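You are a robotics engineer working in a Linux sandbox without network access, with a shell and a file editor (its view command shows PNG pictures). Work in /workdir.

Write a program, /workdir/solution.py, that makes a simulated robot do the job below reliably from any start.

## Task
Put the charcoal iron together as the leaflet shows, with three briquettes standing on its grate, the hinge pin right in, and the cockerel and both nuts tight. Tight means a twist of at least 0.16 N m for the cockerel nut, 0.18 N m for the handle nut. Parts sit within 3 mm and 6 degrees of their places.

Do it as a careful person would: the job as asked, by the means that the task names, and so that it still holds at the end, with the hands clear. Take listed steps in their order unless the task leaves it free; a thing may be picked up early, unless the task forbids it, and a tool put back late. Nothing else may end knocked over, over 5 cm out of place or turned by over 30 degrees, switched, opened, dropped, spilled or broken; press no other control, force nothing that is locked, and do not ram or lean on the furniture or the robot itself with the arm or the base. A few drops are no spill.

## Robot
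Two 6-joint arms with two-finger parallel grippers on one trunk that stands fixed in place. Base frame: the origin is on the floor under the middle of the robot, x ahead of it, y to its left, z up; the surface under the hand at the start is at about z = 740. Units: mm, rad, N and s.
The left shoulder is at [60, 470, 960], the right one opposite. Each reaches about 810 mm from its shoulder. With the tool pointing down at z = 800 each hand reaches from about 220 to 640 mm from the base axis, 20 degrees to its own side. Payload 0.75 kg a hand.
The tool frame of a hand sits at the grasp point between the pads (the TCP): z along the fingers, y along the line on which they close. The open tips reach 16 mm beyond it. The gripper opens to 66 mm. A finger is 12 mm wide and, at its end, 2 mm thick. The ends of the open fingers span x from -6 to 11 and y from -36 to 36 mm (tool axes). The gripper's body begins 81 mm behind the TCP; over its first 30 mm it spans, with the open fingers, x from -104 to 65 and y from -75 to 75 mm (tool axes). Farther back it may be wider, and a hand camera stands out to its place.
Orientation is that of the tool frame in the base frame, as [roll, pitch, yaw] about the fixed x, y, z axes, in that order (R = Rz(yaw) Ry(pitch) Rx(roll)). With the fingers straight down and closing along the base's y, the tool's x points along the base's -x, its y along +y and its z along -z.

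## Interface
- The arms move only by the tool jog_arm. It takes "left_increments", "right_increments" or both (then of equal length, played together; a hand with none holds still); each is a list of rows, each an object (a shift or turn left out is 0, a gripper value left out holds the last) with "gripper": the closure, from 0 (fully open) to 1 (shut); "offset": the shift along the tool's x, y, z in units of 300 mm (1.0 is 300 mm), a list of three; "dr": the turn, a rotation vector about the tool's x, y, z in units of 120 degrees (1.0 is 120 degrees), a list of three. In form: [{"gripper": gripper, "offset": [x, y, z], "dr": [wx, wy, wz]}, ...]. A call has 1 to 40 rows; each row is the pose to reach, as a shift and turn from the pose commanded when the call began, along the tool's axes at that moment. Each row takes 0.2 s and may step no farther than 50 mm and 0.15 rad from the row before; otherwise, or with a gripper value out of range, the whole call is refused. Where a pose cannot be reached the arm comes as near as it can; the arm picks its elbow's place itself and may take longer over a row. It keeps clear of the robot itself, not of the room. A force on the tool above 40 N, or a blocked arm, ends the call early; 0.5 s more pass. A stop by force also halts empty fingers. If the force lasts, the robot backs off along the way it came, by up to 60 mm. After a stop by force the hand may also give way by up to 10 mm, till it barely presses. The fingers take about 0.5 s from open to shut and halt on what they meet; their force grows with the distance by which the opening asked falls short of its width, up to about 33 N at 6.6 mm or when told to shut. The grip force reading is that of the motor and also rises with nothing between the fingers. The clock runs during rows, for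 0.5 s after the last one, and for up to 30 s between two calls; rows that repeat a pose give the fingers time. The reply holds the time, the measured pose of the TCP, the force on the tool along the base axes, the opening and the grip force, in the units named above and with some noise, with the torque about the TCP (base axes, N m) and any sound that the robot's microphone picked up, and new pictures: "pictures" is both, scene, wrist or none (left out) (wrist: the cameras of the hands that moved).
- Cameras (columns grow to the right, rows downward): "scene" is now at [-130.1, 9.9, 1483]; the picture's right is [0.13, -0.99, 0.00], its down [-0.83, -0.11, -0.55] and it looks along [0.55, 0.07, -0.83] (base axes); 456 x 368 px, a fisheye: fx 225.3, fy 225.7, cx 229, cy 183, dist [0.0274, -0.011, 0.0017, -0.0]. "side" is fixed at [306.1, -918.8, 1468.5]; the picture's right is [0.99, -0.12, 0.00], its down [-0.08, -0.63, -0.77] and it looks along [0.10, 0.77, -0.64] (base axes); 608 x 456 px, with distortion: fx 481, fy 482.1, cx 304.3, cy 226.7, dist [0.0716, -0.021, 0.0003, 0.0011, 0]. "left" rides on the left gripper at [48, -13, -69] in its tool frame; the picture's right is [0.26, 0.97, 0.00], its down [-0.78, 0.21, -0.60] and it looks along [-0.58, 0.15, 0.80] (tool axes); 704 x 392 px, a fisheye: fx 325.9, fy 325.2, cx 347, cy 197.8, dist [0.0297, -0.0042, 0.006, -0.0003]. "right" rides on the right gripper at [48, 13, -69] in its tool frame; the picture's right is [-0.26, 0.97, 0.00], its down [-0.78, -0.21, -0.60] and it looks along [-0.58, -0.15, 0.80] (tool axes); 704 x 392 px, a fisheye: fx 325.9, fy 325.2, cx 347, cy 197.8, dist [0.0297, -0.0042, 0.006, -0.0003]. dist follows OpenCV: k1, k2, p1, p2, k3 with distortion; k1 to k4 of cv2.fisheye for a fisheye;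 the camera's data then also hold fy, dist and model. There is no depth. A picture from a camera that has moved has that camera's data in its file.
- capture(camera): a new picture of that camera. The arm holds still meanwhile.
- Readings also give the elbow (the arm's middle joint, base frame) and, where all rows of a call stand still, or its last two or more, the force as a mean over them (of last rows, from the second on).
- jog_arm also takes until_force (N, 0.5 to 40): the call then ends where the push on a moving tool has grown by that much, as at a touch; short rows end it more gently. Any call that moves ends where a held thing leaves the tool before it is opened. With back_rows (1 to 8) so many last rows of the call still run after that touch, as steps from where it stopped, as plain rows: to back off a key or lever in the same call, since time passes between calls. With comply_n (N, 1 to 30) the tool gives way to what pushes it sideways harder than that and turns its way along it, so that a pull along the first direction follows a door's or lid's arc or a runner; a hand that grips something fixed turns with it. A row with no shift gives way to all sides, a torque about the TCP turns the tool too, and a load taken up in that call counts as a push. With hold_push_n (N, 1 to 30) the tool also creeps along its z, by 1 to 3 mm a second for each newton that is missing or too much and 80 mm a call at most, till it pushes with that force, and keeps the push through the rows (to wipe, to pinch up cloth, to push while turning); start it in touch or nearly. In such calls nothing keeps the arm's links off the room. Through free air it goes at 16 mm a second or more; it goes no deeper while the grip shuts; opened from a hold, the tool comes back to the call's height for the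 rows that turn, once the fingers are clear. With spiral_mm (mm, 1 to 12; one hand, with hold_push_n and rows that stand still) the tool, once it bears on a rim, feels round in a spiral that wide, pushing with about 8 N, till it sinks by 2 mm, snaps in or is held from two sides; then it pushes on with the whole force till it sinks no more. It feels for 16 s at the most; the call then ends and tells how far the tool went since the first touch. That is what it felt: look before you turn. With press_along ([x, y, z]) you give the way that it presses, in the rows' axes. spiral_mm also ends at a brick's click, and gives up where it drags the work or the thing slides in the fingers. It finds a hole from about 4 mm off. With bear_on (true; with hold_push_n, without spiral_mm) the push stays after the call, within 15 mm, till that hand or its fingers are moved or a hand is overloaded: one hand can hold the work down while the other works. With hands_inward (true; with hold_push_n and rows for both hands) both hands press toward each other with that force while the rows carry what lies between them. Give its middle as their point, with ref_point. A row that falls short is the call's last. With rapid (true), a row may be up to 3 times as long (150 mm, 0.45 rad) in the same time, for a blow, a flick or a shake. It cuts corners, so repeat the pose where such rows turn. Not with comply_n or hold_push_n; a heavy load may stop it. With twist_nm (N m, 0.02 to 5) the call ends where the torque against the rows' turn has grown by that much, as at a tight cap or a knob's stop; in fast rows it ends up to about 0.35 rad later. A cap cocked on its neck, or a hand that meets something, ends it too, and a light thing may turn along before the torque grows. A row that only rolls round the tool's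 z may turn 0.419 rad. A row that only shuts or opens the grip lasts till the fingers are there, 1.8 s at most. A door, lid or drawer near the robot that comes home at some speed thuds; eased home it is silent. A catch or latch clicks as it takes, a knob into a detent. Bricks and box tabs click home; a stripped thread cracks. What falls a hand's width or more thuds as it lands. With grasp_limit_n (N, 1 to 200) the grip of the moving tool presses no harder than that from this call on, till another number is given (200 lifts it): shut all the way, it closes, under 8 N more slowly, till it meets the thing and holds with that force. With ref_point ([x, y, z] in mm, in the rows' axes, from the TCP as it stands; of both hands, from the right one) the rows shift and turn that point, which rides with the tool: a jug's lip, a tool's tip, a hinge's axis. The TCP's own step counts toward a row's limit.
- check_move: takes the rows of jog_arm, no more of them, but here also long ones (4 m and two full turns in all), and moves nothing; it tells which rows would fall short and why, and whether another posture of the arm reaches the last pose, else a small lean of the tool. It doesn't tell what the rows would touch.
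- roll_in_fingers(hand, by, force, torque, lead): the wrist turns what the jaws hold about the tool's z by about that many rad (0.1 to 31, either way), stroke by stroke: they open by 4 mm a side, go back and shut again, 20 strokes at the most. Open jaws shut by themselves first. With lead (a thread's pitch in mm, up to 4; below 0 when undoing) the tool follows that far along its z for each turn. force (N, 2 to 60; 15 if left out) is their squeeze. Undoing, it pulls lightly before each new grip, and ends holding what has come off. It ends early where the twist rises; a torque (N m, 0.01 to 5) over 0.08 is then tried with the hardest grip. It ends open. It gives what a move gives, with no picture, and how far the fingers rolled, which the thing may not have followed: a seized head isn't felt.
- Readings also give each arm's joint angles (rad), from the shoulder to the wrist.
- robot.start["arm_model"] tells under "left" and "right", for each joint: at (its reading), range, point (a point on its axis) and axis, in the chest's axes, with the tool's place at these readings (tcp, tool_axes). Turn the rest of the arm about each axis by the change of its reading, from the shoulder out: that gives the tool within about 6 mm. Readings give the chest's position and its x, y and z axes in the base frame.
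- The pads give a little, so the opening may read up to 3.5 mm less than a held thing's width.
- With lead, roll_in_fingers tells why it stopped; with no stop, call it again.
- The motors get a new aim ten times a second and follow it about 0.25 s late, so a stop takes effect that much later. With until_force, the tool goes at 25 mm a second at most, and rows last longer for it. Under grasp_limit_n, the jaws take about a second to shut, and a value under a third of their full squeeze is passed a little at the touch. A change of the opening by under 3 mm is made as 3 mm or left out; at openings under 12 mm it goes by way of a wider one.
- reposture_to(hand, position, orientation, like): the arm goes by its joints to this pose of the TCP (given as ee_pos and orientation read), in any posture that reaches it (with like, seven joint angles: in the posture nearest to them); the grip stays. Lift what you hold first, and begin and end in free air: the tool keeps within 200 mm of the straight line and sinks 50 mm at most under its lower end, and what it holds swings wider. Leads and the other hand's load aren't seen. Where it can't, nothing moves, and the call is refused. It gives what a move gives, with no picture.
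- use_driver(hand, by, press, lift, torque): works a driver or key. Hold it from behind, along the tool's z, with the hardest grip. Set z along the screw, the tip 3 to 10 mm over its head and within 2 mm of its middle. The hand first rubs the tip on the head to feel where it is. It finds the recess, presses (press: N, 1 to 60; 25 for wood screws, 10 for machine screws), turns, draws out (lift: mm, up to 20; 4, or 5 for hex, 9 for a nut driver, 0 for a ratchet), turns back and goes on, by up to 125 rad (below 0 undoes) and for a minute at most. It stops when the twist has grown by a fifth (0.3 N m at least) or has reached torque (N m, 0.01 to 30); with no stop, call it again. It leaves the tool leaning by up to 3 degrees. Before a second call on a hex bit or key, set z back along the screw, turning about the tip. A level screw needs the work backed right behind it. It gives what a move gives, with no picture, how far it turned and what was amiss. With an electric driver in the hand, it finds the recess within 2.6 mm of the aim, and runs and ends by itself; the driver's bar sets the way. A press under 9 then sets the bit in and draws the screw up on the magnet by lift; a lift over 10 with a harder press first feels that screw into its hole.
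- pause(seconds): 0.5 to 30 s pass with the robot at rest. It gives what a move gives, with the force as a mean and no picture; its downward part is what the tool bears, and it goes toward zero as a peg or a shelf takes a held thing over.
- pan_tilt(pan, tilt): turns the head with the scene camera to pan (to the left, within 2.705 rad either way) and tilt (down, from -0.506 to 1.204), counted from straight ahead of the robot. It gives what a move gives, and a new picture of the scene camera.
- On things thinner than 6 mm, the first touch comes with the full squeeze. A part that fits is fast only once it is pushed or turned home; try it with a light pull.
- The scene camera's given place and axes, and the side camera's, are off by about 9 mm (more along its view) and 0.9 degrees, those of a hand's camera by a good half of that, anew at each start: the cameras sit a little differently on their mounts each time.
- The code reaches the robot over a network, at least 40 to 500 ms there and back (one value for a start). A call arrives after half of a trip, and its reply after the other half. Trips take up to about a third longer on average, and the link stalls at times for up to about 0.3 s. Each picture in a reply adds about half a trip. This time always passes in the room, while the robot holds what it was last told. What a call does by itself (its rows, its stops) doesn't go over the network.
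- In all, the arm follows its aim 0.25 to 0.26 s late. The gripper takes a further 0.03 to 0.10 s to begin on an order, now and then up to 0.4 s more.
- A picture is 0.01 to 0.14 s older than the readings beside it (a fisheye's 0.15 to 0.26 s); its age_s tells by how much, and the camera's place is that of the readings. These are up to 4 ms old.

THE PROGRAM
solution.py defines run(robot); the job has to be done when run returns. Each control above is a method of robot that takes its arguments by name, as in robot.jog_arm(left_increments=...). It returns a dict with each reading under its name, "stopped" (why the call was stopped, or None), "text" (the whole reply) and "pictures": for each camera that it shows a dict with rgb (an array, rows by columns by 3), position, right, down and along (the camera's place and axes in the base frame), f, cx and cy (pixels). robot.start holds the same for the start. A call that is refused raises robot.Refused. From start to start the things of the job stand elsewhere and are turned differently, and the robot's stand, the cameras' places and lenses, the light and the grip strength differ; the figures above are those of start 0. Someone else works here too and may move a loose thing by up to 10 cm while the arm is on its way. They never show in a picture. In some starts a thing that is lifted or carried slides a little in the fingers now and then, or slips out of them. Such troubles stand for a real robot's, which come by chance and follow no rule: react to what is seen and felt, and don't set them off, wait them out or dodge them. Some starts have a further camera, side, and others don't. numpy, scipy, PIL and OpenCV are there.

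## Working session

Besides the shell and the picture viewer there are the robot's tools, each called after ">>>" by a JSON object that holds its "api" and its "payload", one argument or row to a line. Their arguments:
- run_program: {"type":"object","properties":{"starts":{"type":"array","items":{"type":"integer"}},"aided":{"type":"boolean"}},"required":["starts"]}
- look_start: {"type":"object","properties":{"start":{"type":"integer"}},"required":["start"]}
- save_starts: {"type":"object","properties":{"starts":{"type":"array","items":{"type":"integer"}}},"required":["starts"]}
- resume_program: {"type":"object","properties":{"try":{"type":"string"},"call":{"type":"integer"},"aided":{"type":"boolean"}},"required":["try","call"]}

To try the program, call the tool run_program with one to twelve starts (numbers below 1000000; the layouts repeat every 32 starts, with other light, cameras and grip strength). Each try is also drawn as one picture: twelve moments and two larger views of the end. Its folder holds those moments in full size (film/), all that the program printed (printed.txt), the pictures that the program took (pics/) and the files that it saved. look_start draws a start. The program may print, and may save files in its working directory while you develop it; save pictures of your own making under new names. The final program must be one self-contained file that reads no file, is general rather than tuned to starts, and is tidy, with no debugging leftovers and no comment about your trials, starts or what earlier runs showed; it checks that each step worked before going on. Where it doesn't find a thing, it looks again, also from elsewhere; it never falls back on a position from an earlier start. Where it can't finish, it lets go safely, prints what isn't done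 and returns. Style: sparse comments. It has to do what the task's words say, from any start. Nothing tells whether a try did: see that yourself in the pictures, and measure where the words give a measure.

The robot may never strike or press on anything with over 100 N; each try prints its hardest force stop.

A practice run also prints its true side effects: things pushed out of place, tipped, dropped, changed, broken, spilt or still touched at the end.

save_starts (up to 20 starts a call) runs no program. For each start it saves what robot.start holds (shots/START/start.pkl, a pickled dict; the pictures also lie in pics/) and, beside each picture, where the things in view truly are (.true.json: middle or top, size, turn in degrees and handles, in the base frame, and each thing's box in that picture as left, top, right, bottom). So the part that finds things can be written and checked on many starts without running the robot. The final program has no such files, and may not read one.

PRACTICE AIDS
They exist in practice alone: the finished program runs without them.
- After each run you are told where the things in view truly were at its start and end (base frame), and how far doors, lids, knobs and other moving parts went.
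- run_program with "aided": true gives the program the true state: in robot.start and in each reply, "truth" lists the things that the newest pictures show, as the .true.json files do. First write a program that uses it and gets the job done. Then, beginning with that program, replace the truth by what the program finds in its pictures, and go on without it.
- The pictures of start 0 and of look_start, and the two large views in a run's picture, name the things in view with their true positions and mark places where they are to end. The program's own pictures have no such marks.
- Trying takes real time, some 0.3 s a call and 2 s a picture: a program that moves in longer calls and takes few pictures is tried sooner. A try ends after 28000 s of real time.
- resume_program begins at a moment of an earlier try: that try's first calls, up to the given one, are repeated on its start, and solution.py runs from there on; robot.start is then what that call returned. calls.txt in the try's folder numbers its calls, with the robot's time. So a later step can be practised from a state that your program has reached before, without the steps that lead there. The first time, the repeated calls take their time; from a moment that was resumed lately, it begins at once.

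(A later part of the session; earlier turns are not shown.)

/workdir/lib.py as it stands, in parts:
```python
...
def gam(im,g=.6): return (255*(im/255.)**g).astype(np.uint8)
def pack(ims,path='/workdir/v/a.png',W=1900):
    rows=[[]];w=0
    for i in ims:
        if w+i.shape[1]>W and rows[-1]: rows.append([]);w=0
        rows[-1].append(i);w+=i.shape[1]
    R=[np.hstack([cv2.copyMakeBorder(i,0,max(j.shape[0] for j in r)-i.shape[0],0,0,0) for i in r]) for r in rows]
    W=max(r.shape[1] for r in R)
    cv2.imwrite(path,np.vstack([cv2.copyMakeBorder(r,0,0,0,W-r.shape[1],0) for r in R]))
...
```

>>> {"api": "run_program", "payload": {
  "starts": [1,2,18,12]
}}

```text
start 1: the program ran to its end; ended at 605 s after 240 calls; force stops 0; side effects: ci grate is still touched; picture: runs/013_start1/film.png
truly, at the start (base frame, mm): charcoal iron body middle [499.0, 74.0, 787.0], turned 87.0 degrees; air shutter middle [546.0, -100.0, 746.0], turned -170.0 degrees; fire grate middle [478.0, 315.0, 768.0], turned -79.0 degrees; charcoal briquette middle [708.0, 392.0, 762.0], turned 78.0 degrees; charcoal briquette middle [611.0, 335.0, 762.0], turned -27.0 degrees; charcoal briquette middle [629.0, 267.0, 762.0], turned -24.0 degrees; iron lid middle [337.0, 234.0, 792.0], turned -89.0 degrees; hinge pin middle [445.0, -376.0, 756.0], turned -88.0 degrees; heat shield middle [563.0, -293.0, 759.0], turned -101.0 degrees; wooden handle middle [337.0, -48.0, 752.0], turned -140.0 degrees; short sleeve middle [488.0, -102.0, 750.0], turned 144.0 degrees; long sleeve middle [281.0, -149.0, 759.0], turned 130.0 degrees; short sleeve middle [287.0, -404.0, 750.0], turned 143.0 degrees; long sleeve middle [379.0, -246.0, 767.0], turned -101.0 degrees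; cockerel nut middle [289.0, -256.0, 749.0], turned 35.0 degrees; handle nut middle [407.0, -484.0, 747.0], turned 113.0 degrees
truly, at the end (base frame, mm): charcoal iron body middle [286.0, -48.0, 787.0], turned 86.0 degrees; air shutter middle [283.0, -97.0, 758.0], turned -116.0 degrees; fire grate middle [283.0, -59.0, 840.0], turned 86.0 degrees; charcoal briquette middle [708.0, 392.0, 762.0], turned 78.0 degrees; charcoal briquette middle [611.0, 335.0, 762.0], turned -27.0 degrees; charcoal briquette middle [629.0, 267.0, 762.0], turned -24.0 degrees; iron lid middle [337.0, 234.0, 792.0], turned -89.0 degrees; hinge pin middle [445.0, -376.0, 756.0], turned -88.0 degrees; heat shield middle [563.0, -293.0, 759.0], turned -101.0 degrees; wooden handle middle [546.0, -447.0, 752.0], turned -150.0 degrees; short sleeve middle [488.0, -102.0, 750.0], turned 144.0 degrees; long sleeve middle [276.0, -329.0, 759.0], turned 101.0 degrees; short sleeve middle [287.0, -404.0, 750.0], turned 143.0 degrees; long sleeve middle [379.0, -246.0, 767.0], turned -101.0 degrees; cockerel nut middle [289.0, -256.0, 749.0], turned 35.0 degrees; handle nut middle [407.0, -484.0, 747.0], turned 113.0 degrees
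159 451s Trouble: the fingers did not get round the grate
200 528s Trouble: the grate did not go in
229 581s Trouble: the grate stuck 18 mm from its seat
240 604s Trouble: the grate stuck 19 mm from its seat
 work
    self.advance(STEPS[len(self.fitted)])
    ~~~~~~~~~~~~^^^^^^^^^^^^^^^^^^^^^^^^^
  File "solution.py", line 1901, in advance
    self.insert(thing, step, chain[1].same)
    ~~~~~~~~~~~^^^^^^^^^^^^^^^^^^^^^^^^^^^^
  File "solution.py", line 1833, in insert
    raise Trouble(f"the {thing.kind.name} stuck {short:.0f} mm from its seat")
<run_path>.Trouble: the grate stuck 19 mm from its seat

fitted 1 calls 240 t 604.4 cpu 70

start 2: the program ran to its end; ended at 678 s after 233 calls; force stops 0; side effects: ci grate is still touched; picture: runs/013_start2/film.png
truly, at the start (base frame, mm): charcoal iron body middle [581.0, 37.0, 787.0], turned -94.0 degrees; air shutter middle [636.0, -179.0, 746.0], turned -141.0 degrees; fire grate middle [516.0, 346.0, 768.0], turned -91.0 degrees; charcoal briquette middle [616.0, 406.0, 762.0], turned 49.0 degrees; charcoal briquette middle [704.0, 298.0, 762.0], turned 111.0 degrees; charcoal briquette middle [634.0, 246.0, 762.0], turned -69.0 degrees; iron lid middle [337.0, 276.0, 792.0], turned -86.0 degrees; hinge pin middle [431.0, -370.0, 756.0], turned -90.0 degrees; heat shield middle [532.0, -285.0, 759.0], turned -90.0 degrees; wooden handle middle [380.0, -42.0, 752.0], turned 166.0 degrees; short sleeve middle [360.0, -133.0, 750.0], turned -131.0 degrees; long sleeve middle [487.0, 10.0, 759.0], turned -136.0 degrees; short sleeve middle [469.0, -316.0, 758.0], turned -159.0 degrees; long sleeve middle [628.0, -375.0, 759.0], turned 137.0 degrees; cockerel nut middle [282.0, -377.0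, 749.0], turned -43.0 degrees; handle nut middle [537.0, -403.0, 747.0], turned -168.0 degrees
truly, at the end (base frame, mm): charcoal iron body middle [325.0, 16.0, 787.0], turned 86.0 degrees; air shutter middle [319.0, -90.0, 779.0], turned 86.0 degrees; fire grate middle [324.0, 4.0, 846.0], turned 86.0 degrees; charcoal briquette middle [616.0, 406.0, 762.0], turned 49.0 degrees; charcoal briquette middle [704.0, 298.0, 762.0], turned 111.0 degrees; charcoal briquette middle [634.0, 246.0, 762.0], turned -69.0 degrees; iron lid middle [347.0, 329.0, 792.0], turned -120.0 degrees; hinge pin middle [431.0, -370.0, 756.0], turned -90.0 degrees; heat shield middle [532.0, -285.0, 759.0], turned -90.0 degrees; wooden handle middle [494.0, -510.0, 752.0], turned -180.0 degrees; short sleeve middle [360.0, -133.0, 750.0], turned -131.0 degrees; long sleeve middle [487.0, 10.0, 759.0], turned -136.0 degrees; short sleeve middle [469.0, -316.0, 758.0], turned -159.0 degrees; long sleeve middle [628.0, -375.0, 759.0], turned 137.0 degrees; cockerel nut middle [282.0, -377.0, 749.0], turned -43.0 degrees; handle nut middle [537.0, -403.0, 747.0], turned -168.0 degrees
72 278s Trouble: the fingers did not get round the body
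125 428s Trouble: the fingers did not get round the body
220 652s Trouble: the grate did not go in
233 678s Trouble: the grate stuck 4 mm from its seat
n work
    self.advance(STEPS[len(self.fitted)])
    ~~~~~~~~~~~~^^^^^^^^^^^^^^^^^^^^^^^^^
  File "solution.py", line 1901, in advance
    self.insert(thing, step, chain[1].same)
    ~~~~~~~~~~~^^^^^^^^^^^^^^^^^^^^^^^^^^^^
  File "solution.py", line 1833, in insert
    raise Trouble(f"the {thing.kind.name} stuck {short:.0f} mm from its seat")
<run_path>.Trouble: the grate stuck 4 mm from its seat

fitted 1 calls 233 t 677.8 cpu 79

start 18: the program ran to its end; ended at 48 s after 18 calls; force stops 0; side effects: none; picture: runs/013_start18/film.png
truly, at the start (base frame, mm): charcoal iron body middle [465.0, -89.0, 787.0], turned 143.0 degrees; air shutter middle [395.0, -275.0, 754.0], turned -74.0 degrees; fire grate middle [471.0, 208.0, 768.0], turned -90.0 degrees; charcoal briquette middle [590.0, 337.0, 762.0], turned 25.0 degrees; charcoal briquette middle [672.0, 141.0, 762.0], turned -62.0 degrees; charcoal briquette middle [623.0, 72.0, 762.0], turned 22.0 degrees; iron lid middle [342.0, 212.0, 792.0], turned -88.0 degrees; hinge pin middle [431.0, -470.0, 756.0], turned -90.0 degrees; heat shield middle [569.0, -364.0, 759.0], turned -102.0 degrees; wooden handle middle [292.0, -53.0, 752.0], turned 98.0 degrees; short sleeve middle [536.0, -240.0, 750.0], turned 153.0 degrees; long sleeve middle [266.0, -248.0, 759.0], turned -112.0 degrees; short sleeve middle [609.0, -250.0, 750.0], turned -23.0 degrees; long sleeve middle [281.0, -367.0, 759.0], turned -60.0 degrees; cockerel nut middle [389.0, -539.0, 753.0], turned 39.0 degrees; handle nut middle [459.0, -568.0, 747.0], turned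 115.0 degrees
truly, at the end (base frame, mm): charcoal iron body middle [465.0, -89.0, 787.0], turned 143.0 degrees; air shutter middle [395.0, -275.0, 754.0], turned -74.0 degrees; fire grate middle [471.0, 208.0, 768.0], turned -90.0 degrees; charcoal briquette middle [590.0, 337.0, 762.0], turned 25.0 degrees; charcoal briquette middle [672.0, 141.0, 762.0], turned -62.0 degrees; charcoal briquette middle [623.0, 72.0, 762.0], turned 22.0 degrees; iron lid middle [342.0, 212.0, 792.0], turned -88.0 degrees; hinge pin middle [431.0, -470.0, 756.0], turned -90.0 degrees; heat shield middle [569.0, -364.0, 759.0], turned -102.0 degrees; wooden handle middle [292.0, -53.0, 752.0], turned 98.0 degrees; short sleeve middle [536.0, -240.0, 750.0], turned 153.0 degrees; long sleeve middle [266.0, -248.0, 759.0], turned -112.0 degrees; short sleeve middle [609.0, -250.0, 750.0], turned -23.0 degrees; long sleeve middle [281.0, -367.0, 759.0], turned -60.0 degrees; cockerel nut middle [389.0, -539.0, 753.0], turned 39.0 degrees; handle nut middle [459.0, -568.0, 747.0], turned 115.0 degrees
4 7s Trouble: the left arm was halted: stopped in row 7 (left hand): the arm was blocked (upper arm on something outside); the commanded pose is now the measured one
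6 9s Trouble: the left arm was halted: stopped in row 4 (left hand): the arm was blocked (upper arm on something outside); the commanded pose is now the measured one
8 11s Trouble: the left arm was halted: stopped in row 4 (left hand): the arm was blocked (upper arm on something outside); the commanded pose is now the measured one
18 48s Trouble: the left arm was halted: stopped in row 8 (left hand): the arm was blocked (upper arm on something outside); the commanded pose is now the measured one
solution.py", line 1250, in go
    self.require_free(arm)
    ~~~~~~~~~~~~~~~~~^^^^^
  File "solution.py", line 1254, in require_free
    raise Trouble(f"the {arm.name} arm was halted: {arm.reply['stopped'] or 'out of reach'}")
<run_path>.Trouble: the left arm was halted: stopped in row 8 (left hand): the arm was blocked (upper arm on something outside); the commanded pose is now the measured one

fitted 0 calls 18 t 48.1 cpu 1

start 12: the program ran to its end; ended at 649 s after 197 calls; force stops 0; side effects: ci high0 on the floor; ci grate is still touched; picture: runs/013_start12/film.png
truly, at the start (base frame, mm): charcoal iron body middle [523.0, 26.0, 787.0], turned 62.0 degrees; air shutter middle [471.0, -469.0, 746.0], turned -91.0 degrees; fire grate middle [556.0, 311.0, 768.0], turned -82.0 degrees; charcoal briquette middle [730.0, 468.0, 762.0], turned -163.0 degrees; charcoal briquette middle [672.0, 374.0, 762.0], turned 100.0 degrees; charcoal briquette middle [663.0, 202.0, 762.0], turned -174.0 degrees; iron lid middle [381.0, 356.0, 792.0], turned -96.0 degrees; hinge pin middle [481.0, -370.0, 756.0], turned -90.0 degrees; heat shield middle [637.0, -243.0, 759.0], turned -70.0 degrees; wooden handle middle [322.0, 16.0, 752.0], turned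 -85.0 degrees; short sleeve middle [323.0, -332.0, 750.0], turned -128.0 degrees; long sleeve middle [362.0, -100.0, 759.0], turned 33.0 degrees; short sleeve middle [384.0, 24.0, 750.0], turned -23.0 degrees; long sleeve middle [322.0, -186.0, 759.0], turned 101.0 degrees; cockerel nut middle [354.0, -419.0, 752.0], turned 77.0 degrees; handle nut middle [551.0, -541.0, 747.0], turned 82.0 degrees
truly, at the end (base frame, mm): charcoal iron body middle [334.0, -34.0, 787.0], turned 79.0 degrees; air shutter middle [326.0, -132.0, 807.0], turned 79.0 degrees; fire grate middle [333.0, -52.0, 846.0], turned 77.0 degrees; charcoal briquette middle [730.0, 468.0, 762.0], turned -163.0 degrees; charcoal briquette middle [672.0, 374.0, 762.0], turned 100.0 degrees; charcoal briquette middle [663.0, 202.0, 762.0], turned -174.0 degrees; iron lid middle [381.0, 356.0, 792.0], turned -96.0 degrees; hinge pin middle [481.0, -370.0, 756.0], turned -90.0 degrees; heat shield middle [637.0, -243.0, 759.0], turned -70.0 degrees; wooden handle middle [368.0, 183.0, 752.0], turned 0.0 degrees; short sleeve middle [323.0, -332.0, 750.0], turned -128.0 degrees; long sleeve middle [870.0, -380.0, 7.0], turned -117.0 degrees; short sleeve middle [310.0, -238.0, 750.0], turned -168.0 degrees; long sleeve middle [322.0, -186.0, 759.0], turned 101.0 degrees; cockerel nut middle [354.0, -419.0, 752.0], turned 77.0 degrees; handle nut middle [551.0, -541.0, 747.0], turned 82.0 degrees
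106 400s Trouble: the long sleeve is not where it was
109 419s Trouble: the long sleeve is not where it was
118 454s Trouble: the fingers did not get round the body
197 649s Trouble: the grate did not go in
1, in advance
    self.insert(thing, step, chain[1].same)
    ~~~~~~~~~~~^^^^^^^^^^^^^^^^^^^^^^^^^^^^
  File "solution.py", line 1823, in insert
    aim, tip, way_out = self.engage(thing, step, same)
                        ~~~~~~~~~~~^^^^^^^^^^^^^^^^^^^
  File "solution.py", line 1819, in engage
    raise Trouble(f"the {thing.kind.name} did not go in")
<run_path>.Trouble: the grate did not go in

fitted 1 calls 197 t 648.7 cpu 87
```

```bash
cd /workdir && cat runs/013_start1/trace.txt | cut -c1-170 | head -150
```

```text
0 0s == CK 0 cpu0
20 76s identify missing []
20 76s identify missing []
20 76s == CK 0 cpu28
20 76s drags [506.  67.]87 l[79. 51.]n6->[422.  72.]71c1 r[-9. 38.]n11->[318. -56.]71c2 r[152.  39.]n3->[292. -47.]89c2
20 76s plan handle[343. -51. 752.] r0@[343. -51.] r0@[ 550. -450.]
22 117s look r handle:0.82[ 0.9 -0.4 -1.9][ 0.4 -0.8  0. ]
23 119s look r handle:0.69[ 0.8 -0.  -1.1][-0.1 -0.6  0.2]
24 121s look r handle:0.59[ 0.3 -0.1 -0.3][ 0.2 -0.5  0.2]
27 125s home r gap32.9 F[-4. -5. -1.] [-1.4 -0.6 -0.2]
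28 126s close r gap21.7 F[-4. -5.  0.] w23.2
29 128s look r handle:0.48[ 0.3 -0.3  0.6][-1.   0.7 -0.3]
29 128s plan handle[342. -52. 805.] r0@[342. -52.] r1@[ 550. -450.]
31 137s look r handle:0.57[ 0.5 -0.3  0.7][-1.1  0.3 -0.1]
34 142s bear r gap21.7 F[-7. -0. 11.] -1.3 [ 1.   0.7 -3.7]
37 146s look r handle:0.74[ 0.2 -0.2 -2.7][ 0.4 -0.6  0. ]
37 146s == CK 0 cpu37
37 146s drags [506.  67.]87 l[37. 49.]n7->[439.  65.]50c0 r[-9. 38.]n12->[397. -50.]100c0 r[119.  48.]n7->[295. -26.]100c1
39 162s look l body:0.74[-0.1  0.  -1. ][-0.2 -0.2 -0. ]
40 164s look l body:0.75[-0.7 -0.9 -0.5][-0.6  0.3  0.2]
41 165s look l body:0.73[-0.2 -0.8 -0.2][-0.5  0.2  0.1]
44 170s home l gap14.0 F[-2.  0.  0.] [-0.6 -0.7  1.7]
45 171s close l gap3.8 F[ 4. -4.  4.] w4.0
46 175s drag l gap3.8 F[13. -8. -3.] [-16.7  -8.    2.1] [ 1.  -0.5 -3. ] None
47 176s drag l gap3.8 F[14. -4. -4.] [-26.5 -15.8   1.8] [ 1.1 -0.8 -2.6] None
50 182s look l body:0.76[-2.9  0.  -0.3][-0.4  0.2 -0.7]
50 182s dragged [447.  74.]52 hand [448.  76.]53 plan [439.  65.]50
51 185s look l body:0.79[ 0.2  0.6 -0.3][ 0.3 -0.2 -0.1]
51 185s dragged [448.  74.]52 hand [448.  76.]53 plan [439.  65.]50
51 185s == CK 0 cpu43
51 185s drags [448.  74.]52 r[2. 3.]n7->[383.  -9.]52c0 r[77. 51.]n7->[309. -51.]84c1
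54 201s look r body:0.71[ 1.  -0.1  0.8][ 0.1  0.2 -0. ]
55 204s look r body:0.66[0.1 0.5 0.1][0.2 0.2 0. ]
56 205s look r body:0.57[-0.2 -0.6  0.8][-0.2  0.1 -0. ]
59 210s home r gap14.0 F[-4. -7. -1.] [-1.1 -0.2 -1.5]
60 211s close r gap3.8 F[5. 8. 4.] w4.0
61 215s drag r gap3.8 F[10. 13. -1.] [-4.5 -2.2 -0.8] [ 0.5 -0.   0.5] None
62 216s drag r gap3.8 F[10. 12. -1.] [-5.9 -1.  -1.2] [ 0.4 -0.1  0.5] None
65 221s look r body:0.66[0.3 0.2 0.5][ 0.1  0.1 -0.1]
65 221s dragged [385.  -9.]51 hand [385.  -9.]51 plan [383.  -9.]52
66 225s look r body:0.80[0.2 1.  0.7][ 0.5  0.1 -0. ]
66 225s dragged [385.  -9.]51 hand [385.  -9.]51 plan [383.  -9.]52
66 225s == CK 0 cpu47
66 225s drags [385.  -9.]51 r[77. 51.]n7->[311. -51.]83c1
66 225s plan long sleeve[ 287. -151.  759.] r15@[ 287. -151.] r15@[ 280. -330.]
68 234s look r long sleeve:0.72[ 0.2 -0.1 -3.8][ 0.8 -0.4  3.6]
69 237s look r long sleeve:0.67[-0.3  0.8  0.4][ 0.1 -0.   2.3]
70 238s look r long sleeve:0.64[0.1 0.2 0.4][ 0.1  0.  -0.9]
71 240s home r gap25.9 F[0. 1. 2.] [ 0.4  0.5 -0.2]
72 241s close r gap14.3 F[2. 2. 7.] w16.2
73 244s look r long sleeve:0.60[ 0.3  0.1 -1.1][-0.2  0.1  0.2]
73 244s plan long sleeve[ 285. -151.  808.] r15@[ 285. -151.] r15@[ 280. -330.]
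74 248s look r long sleeve:0.60[ 0.1  0.  -0.3][-0.1  0.1 -0. ]
76 251s bear r gap14.3 F[ 2.  1. 16.] 0.3 [ 0.1 -0.8 -2.3]
79 256s look r long sleeve:0.71[-0.1 -0.5  0.3][ 0.2 -0.1  1.5]
79 256s == CK 0 cpu50
79 256s drags [385.  -9.]51 r[77. 51.]n7->[311. -50.]83c0
80 260s look r body:0.73[-0.2  0.8  1. ][ 0.1  0.3 -0. ]
81 263s look r body:0.64[0.  0.4 0.2][-0.1  0.1 -0. ]
82 264s look r body:0.60[-0.1  0.1  0.2][-0.1  0.1  0. ]
84 267s home r gap14.3 F[1. 1. 2.] [-0.3  0.1 -0.4]
85 268s close r gap3.8 F[-2. -3.  5.] w4.0
86 272s drag r gap3.8 F[ 8. 14. -5.] [-8.1 -0.7  0.1] [ 0.3 -0.5  0.8] None
87 274s drag r gap3.8 F[10. 12. -6.] [-12.9   2.1   0.1] [ 0.5 -0.5  0.7] None
90 279s look r body:0.67[ 0.2 -0.1  0.6][-0.2 -0.   0.2]
90 279s dragged [317. -53.]83 hand [317. -53.]83 plan [311. -50.]83
91 283s look r body:0.74[ 0.3 -0.1  0.4][ 0.3 -0.1 -0. ]
91 283s dragged [317. -53.]83 hand [317. -53.]83 plan [311. -50.]83
91 283s == CK 0 cpu52
91 283s drags [317. -53.]83 r[119.  48.]n2->[289. -46.]88c0
92 287s look r body:0.75[-0.5  0.6  0.6][ 0.1  0.1 -0. ]
93 289s look r body:0.62[0.2 0.7 0.2][-0.   0.1 -0. ]
94 291s look r body:0.56[-0.   0.1 -0. ][-0.1  0.  -0. ]
97 296s home r gap14.0 F[ 1.  2. -1.] [0.6 0.9 1. ]
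98 297s close r gap3.8 F[ 0. -0.  0.] w4.0
99 298s drag r gap3.8 F[11. 10.  1.] [-21.1   6.8   0.6] [ 0.5 -0.2  1.9] None
100 300s drag r gap3.8 F[ 8.  5. -2.] [-22.5   7.8   0.6] [ 0.6 -0.1  2.2] None
103 306s look r body:-
103 306s dragged [290. -49.]86 hand [290. -49.]86 plan [289. -46.]88
104 310s lost hinge pin[ 488. -247.  749.]
104 310s look r body:0.78[1.7 0.5 0.1][-0.  -0.1 -0.2]
104 310s dragged [290. -48.]86 hand [290. -49.]86 plan [289. -46.]88
104 310s == CK 0 cpu53
105 315s identify missing ['hinge pin']
106 320s identify missing []
106 320s drags [290. -47.]86
106 320s == CK 0 cpu54
106 320s plan shutter[ 553. -103.  746.] r20@[ 553. -103.] r20@[ 520. -180.] r45@[ 520. -180.] r45@[ 283. -149.]
109 336s look r shutter:0.88[-0.3  0.6  0.1][ 0.2  0.1 -0.1]
110 338s look r shutter:0.70[-0.1  0.  -0.9][-0.5 -0.4  0.3]
111 339s look r shutter:0.60[ 0.  -0.  -0.7][-0.2  0.2 -0.3]
114 344s home r gap28.0 F[1. 1. 2.] [-0.  -0.2  0.2]
115 345s close r gap17.1 F[-1. -2.  2.] w17.6
116 347s look r shutter:0.59[-4.2 -0.9 -4.1][0.2 2.8 0.9]
116 347s == CK 0 cpu55
116 347s plan shutter[ 545. -107.  786.] r19@[ 545. -107.] r22@[ 340. -510.] r35@[ 340. -510.] r55@[ 283. -149.]
119 361s look r shutter:0.60[0.9 0.2 1.9][ 1.4 -1.5 -0. ]
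123 368s bear r gap17.1 F[-7.  2. 17.] -5.6 [-0.4 -1.1 -2.4]
126 372s look r shutter:0.73[1.7 3.5 0.4][ 0.8 -0.3  0.4]
126 372s == CK 0 cpu55
126 372s plan shutter[ 337. -509.  746.] r45@[ 337. -509.] r45@[ 283. -149.]
129 386s look r shutter:0.82[-0.6 -0.2 -1.7][-0.7  0.8  0.5]
130 388s look r shutter:0.71[ 0.2 -0.4  0.3][-0.5  0.3  0.3]
131 390s look r shutter:0.71[-0.1 -0.5 -0. ][-0.   0.6 -0.1]
134 395s home r gap28.0 F[-1. -0. 12.] [-1.4 -0.7 -1.1]
135 396s close r gap17.1 F[-1.  2. 12.] w17.6
136 398s look r shutter:0.77[-1.6  0.1 -0.3][ 0.2  0.2 -0.5]
136 398s == CK 0 cpu56
136 398s plan shutter[ 337. -510.  796.] r45@[ 337. -510.] r45@[ 283. -149.]
139 410s look r body:0.59[-0.5  0.3 -0.5][-0.  -0.1 -0.2] shutter:0.75[0.2 0.2 0.3][-0.5 -0.2 -0.1]
140 412s look r body:0.58[-0.4  0.2 -0.1][ 0.1 -0.  -0.1] shutter:0.59[6.7 0.6 1.4][ 0.7  0.3 -0.9]
141 414s look r body:0.57[-0.1  0.2 -0. ][ 0.  -0.   0.2] shutter:-
144 419s home r gap17.1 F[-1. -2. -4.] [-0.5 -0.1  0.7]
145 421s engage r gap17.1 F[-1. -2.  3.] [-1.5 -1.3 -0.1] [ 0. -0.  1.]
146 422s slide r gap17.1 F[ -5. -10.  17.] 12.0 [-3.5 -3.4 -6.2] [ 0. -0.  1.]
147 424s slide r gap14.0 F[-1. -1.  8.] 1.0 [-4.2 -3.6 -3. ] [ 0. -0.  1.]
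148 425s bear r gap14.0 F[-4. -6. 14.] 2.1 [-4.5 -3.8 -4.1]
151 430s look r shutter:-
151 430s seated shutter[ 282. -149.  779.] [0. 0. 0.] [0. 0. 0.]
151 430s == CK 1 cpu58
151 430s plan grate[488. 312. 768.] l15@[488. 312.] l15@[289. -57.]
154 442s look l grate:0.66[ 0.1 -0.9  0.9][-0.2  0.1  0. ]
155 445s look l grate:0.72[-0.5 -0.8  0.6][1.3 0.3 0.1]
156 446s look l grate:0.70[-0.2  0.1  0.2][0.5 0.2 0. ]
159 451s home l gap61.9 F[-3.  0.  0.] [2.7 0.2 0.5]
159 451s !! Trouble: the fingers did not get round the grate
159 451s == CK 1 cpu58
159 451s plan grate[487. 312. 768.] l0@[487. 312.] l0@[289. -57.]
160 453s look l grate:0.71[ 0.4 -0.2 -0.2][0.4 0.1 0. ]
161 456s look l grate:0.66[-0.4  0.5  0.9][0.1 0.1 0.1]
162 457s look l grate:0.62[-0.1 -0.2  0.4][-0.4  0.3  0.1]
165 462s home l gap61.9 F[-7.  3.  2.] [ 0.5 -0.3  1.5]
166 463s close l gap51.8 F[-2. -0.  2.] w51.9
167 466s look l grate:0.60[-0.2  0.3 -0.3][-0.1 -0.1  0.1]
167 466s == CK 1 cpu59
167 466s plan grate[487. 314. 818.] l1@[487. 314.] l0@[289. -57.]
170 479s look l body:0.74[ 0.2 -0.  -0.1][0.4 0.1 0. ] grate:0.41[-0.1  0.4 -0.4][ 0.2 -0.3 -0.1]
171 481s look l body:0.78[0.  0.2 0.5][0.2 0.2 0.1] grate:0.38[ 0.  -0.6 -0.2][-0.6 -0.3  0.2]
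172 483s look l body:0.73[-0.1  0.5  0.1][0.3 0.  0. ] grate:-
175 487s home l gap52.1 F[ 1. -2.  6.] [-0.3  0.1  0.5]
176 489s engage l gap52.8 F[0. 0. 8.] [-0.8 -0.5 -3.9] [ 0. -0.  1.]
177 491s look l body:0.53[0.2 0.3 0.4][ 0.4  0.1 -0. ] grate:0.40[-3.5  0.5 12.1][-0.3  6.2 -0.3]
179 494s home l gap52.8 F[-3.  5. -6.] [0.3 0.  0.2]
180 496s engage l gap52.8 F[-0.  1.  3.] [-0.8  2.7 -3.6] [ 0. -0.  1.]
181 498s look l body:0.58[-0.3  0.4  0.2][0.3 0.1 0. ] grate:0.39[-3.7  0.  12.2][ 0.1  6.6 -0. ]
184 502s home l gap52.8 F[ 3. -8. -3.] [ 0.2 -0.3  2.4]
185 504s engage l gap52.8 F[0. 1. 3.] [-0.8  2.1 -3.6] [ 0. -0.  1.]
186 506s look l body:0.57[-0.2  0.8  1.1][ 0.6  0.4 -0. ] grate:0.37[-3.7  0.8 11.9][-0.1  6.4 -0.3]
189 510s home l gap52.8 F[  7. -15.  -6.] [-0.8  0.9 -2.1]
190 512s engage l gap52.8 F[ 1. -5. -1.] [-0.6  0.5 -5.8] [ 0. -0.  1.]
```

View /workdir/runs/013_start18/film.png

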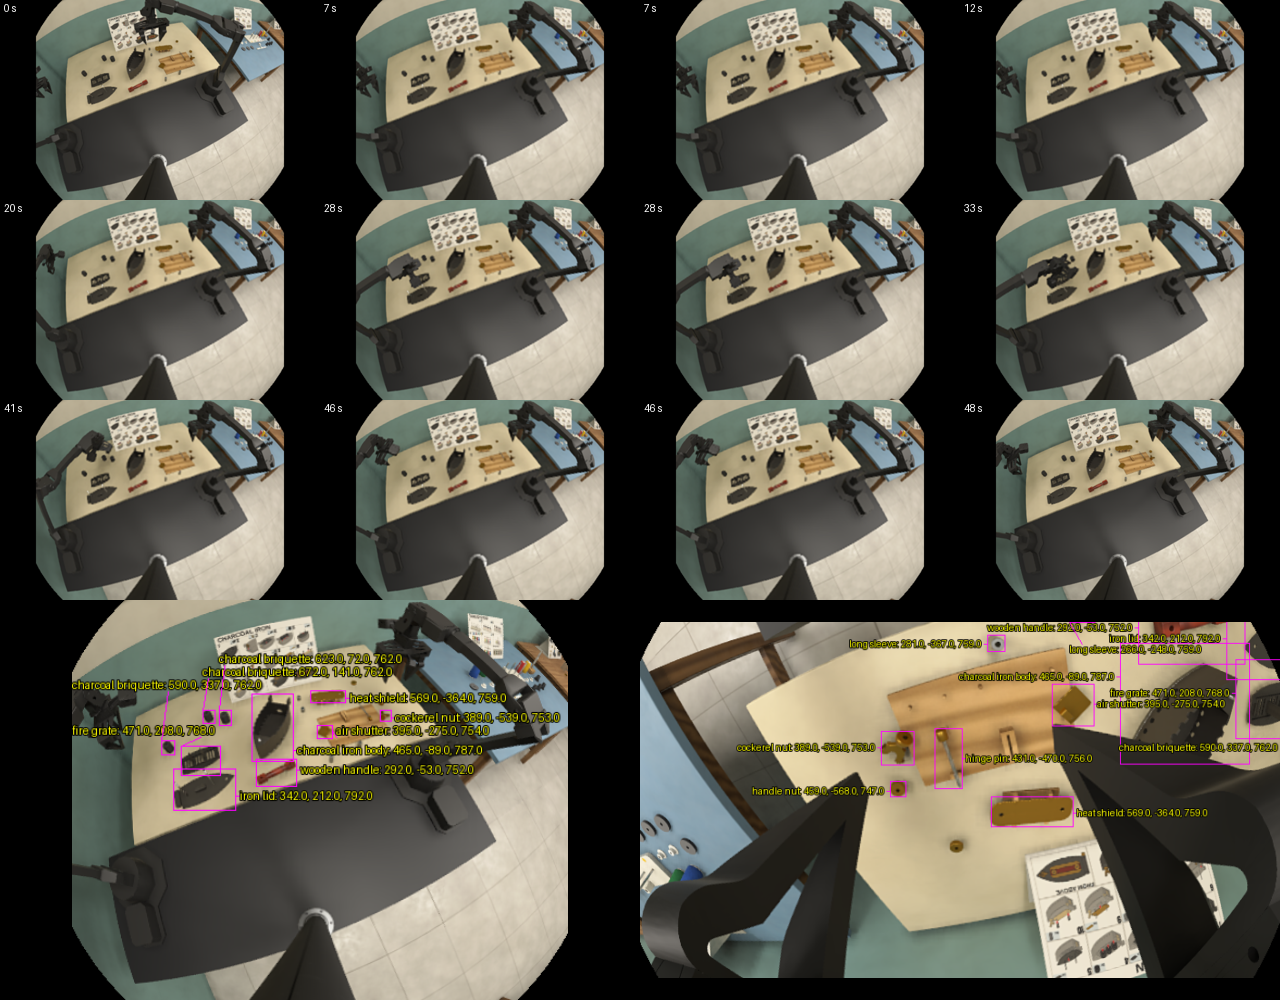

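```bash
cd /workdir && cat > sheet.py <<'E'
import sys,cv2,numpy as np,glob
# sheet.py run n1,n2,.. [crop x0,y0,x1,y1 of 1056x588] [scale]
run=glob.glob(f'/workdir/runs/{sys.argv[1]}*')[0] if '_' not in sys.argv[1] else f'/workdir/runs/{sys.argv[1]}'
c=list(map(int,sys.argv[3].split(','))) if len(sys.argv)>3 else [230,60,830,520];z=float(sys.argv[4]) if len(sys.argv)>4 else 1
ims=[]
for n in sys.argv[2].split(','):
    im=cv2.imread(f'{run}/dbg/{int(n):04d}.jpg')[c[1]:c[3],c[0]:c[2]];im=cv2.resize(im,None,fx=z,fy=z,interpolation=cv2.INTER_AREA if z<1 else cv2.INTER_CUBIC).copy()
    cv2.putText(im,n,(5,20),0,.7,(255,255,255),2);ims.append(im)
k=max(1,1850//ims[0].shape[1]);k=min(k,len(ims));ims+=[ims[0]*0]*(-len(ims)%k)
cv2.imwrite('/workdir/v/a.png',np.vstack([np.hstack(ims[i:i+k]) for i in range(0,len(ims),k)]))
E
python3 sheet.py 013_start1 111,116,139,140,167,177; grep -n "" runs/013_start12/trace.txt | sed -n 1,75p | cut -d: -f2- | grep -v "look . body\|dragged\|CK" | cut -c1-150
```

```text
21 89s identify missing []
21 89s identify missing []
21 89s drags [522.  19.]62 l[121.  48.]n5->[468.  12.]90c0 r[68. 52.]n10->[329. -45.]90c3
28 137s home l gap13.6 F[ 4. -4.  2.] [0.7 0.6 1.6]
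29 138s close l gap3.8 F[ 8. -7.  4.] w4.0
30 142s drag l gap3.8 F[12. -5. -3.] [-16.7 -13.4   1.6] [ 0.6 -0.2 -0.6] None
31 144s drag l gap3.8 F[14. -3. -3.] [-29.  -23.5   1.6] [ 1.1 -0.4 -2.5] None
35 154s drags [481.  26.]92 r[-9. 38.]n2->[468.   9.]84c0 r[68. 52.]n10->[324. -34.]84c3
40 177s home r gap18.2 F[2. 2. 2.] [-0.1 -0.5  0.1]
41 178s close r gap8.0 F[-0. -1.  5.] w7.5
42 181s drag r gap8.0 F[12. 14. -3.] [-2.5 -3.   0.3] [ 0.4 -0.6  0.6] None
43 182s drag r gap8.0 F[13. 14. -2.] [-2.1 -3.4  0.1] [ 0.4 -0.7  0.8] None
48 196s drags [470.   8.]83 l[79. 51.]n10->[325. -31.]83c3
48 196s plan handle[322.  14. 752.] l0@[322.  14.] l0@[370. 180.]
51 217s look l handle:0.74[-0.8 -0.3 -2.7][ 1.6  0.6 -0.1]
52 219s look l handle:0.63[-0.6 -0.4 -0.8][ 0.4  0.1 -0. ]
53 222s look l handle:0.48[-0.3  0.  -0.1][ 0.1 -0.1 -0.1]
56 227s home l gap32.9 F[-3.  7.  0.] [-0.1  0.9 -0.2]
57 228s close l gap22.0 F[-3.  5.  1.] w23.2
58 231s look l handle:0.40[-1.  -0.   0.6][ 0.4 -0.3  0.1]
58 231s plan handle[322.  15. 801.] l0@[322.  15.] l1@[370. 180.]
60 239s look l handle:0.51[ 0.7 -0.2  0.7][-0.9 -0.3  0.1]
62 244s bear l gap22.0 F[-6.  4. 10.] -0.2 [ 1.4 -1.  -1.8]
65 249s look l handle:0.76[ 0.5 -0.3 -1.1][-0.7  0.4 -0.2]
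65 249s drags [470.   8.]83 r[68. 52.]n10->[325. -31.]83c2
65 249s plan short sleeve[384.  21. 750.] r15@[384.  21.] r15@[ 310. -240.]
68 269s look r short sleeve:0.52[-0.7 -0.3 -2.3][0.2 0.7 1.1]
69 272s look r short sleeve:0.54[ 0.  -0.4 -1.1][-0.4  0.1 -1.4]
70 274s look r short sleeve:0.61[-0.2 -0.  -0.1][-0.1  0.3 -0.2]
73 280s home r gap25.9 F[2. 3. 2.] [-0.2 -0.3 -0.1]
74 281s close r gap14.7 F[-0.  0.  4.] w16.2
75 284s look r short sleeve:0.61[-1.  -0.  -3.3][ 0.   1.7 -0.2]
75 284s plan short sleeve[382.  18. 795.] r14@[382.  18.] r17@[ 310. -240.]
77 295s look r short sleeve:0.65[-0.7  0.5 -4.4][ 0.6 -3.6  1. ]
80 301s bear r gap14.7 F[0. 1. 9.] -3.0 [-0.9 -0.2 -2. ]
83 306s look r short sleeve:0.79[1.9 0.  0.3][-0.1  0.5 -1.2]
83 306s drags [470.   8.]83 r[68. 52.]n10->[325. -31.]83c1
83 306s plan long sleeve[ 362. -102.  759.] r15@[ 362. -102.] r15@[ 280. -210.]
85 319s look r long sleeve:0.58[-0.9  0.7 -0.4][ 0.7  0.6 -3.1]
86 321s look r long sleeve:0.69[0.1 0.5 0.4][ 0.3 -0.1  0.2]
87 323s look r long sleeve:0.73[0.3 0.4 0. ][ 0.2 -0.  -0.1]
88 326s home r gap25.5 F[0. 1. 2.] [ 0.1 -0.4 -0.1]
89 327s close r gap15.0 F[1. 1. 3.] w16.2
90 330s look r long sleeve:0.67[0.1 0.2 0.1][0.2 0.4 0.7]
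90 330s plan long sleeve[ 361. -104.  810.] r15@[ 361. -104.] r15@[ 280. -210.]
92 339s look r long sleeve:0.60[-0.1  0.1 -0.7][-0.1 -0.  -0.2]
94 343s bear r gap15.0 F[ 1.  1. 10.] -0.2 [-0.3  0.2 -1.8]
97 348s look r long sleeve:-
97 348s lost long sleeve[ 280. -210.  759.]
98 355s identify missing ['long sleeve']
99 361s identify missing ['long sleeve']
100 366s identify missing ['long sleeve']
102 378s identify missing ['long sleeve']
104 387s identify missing []
```

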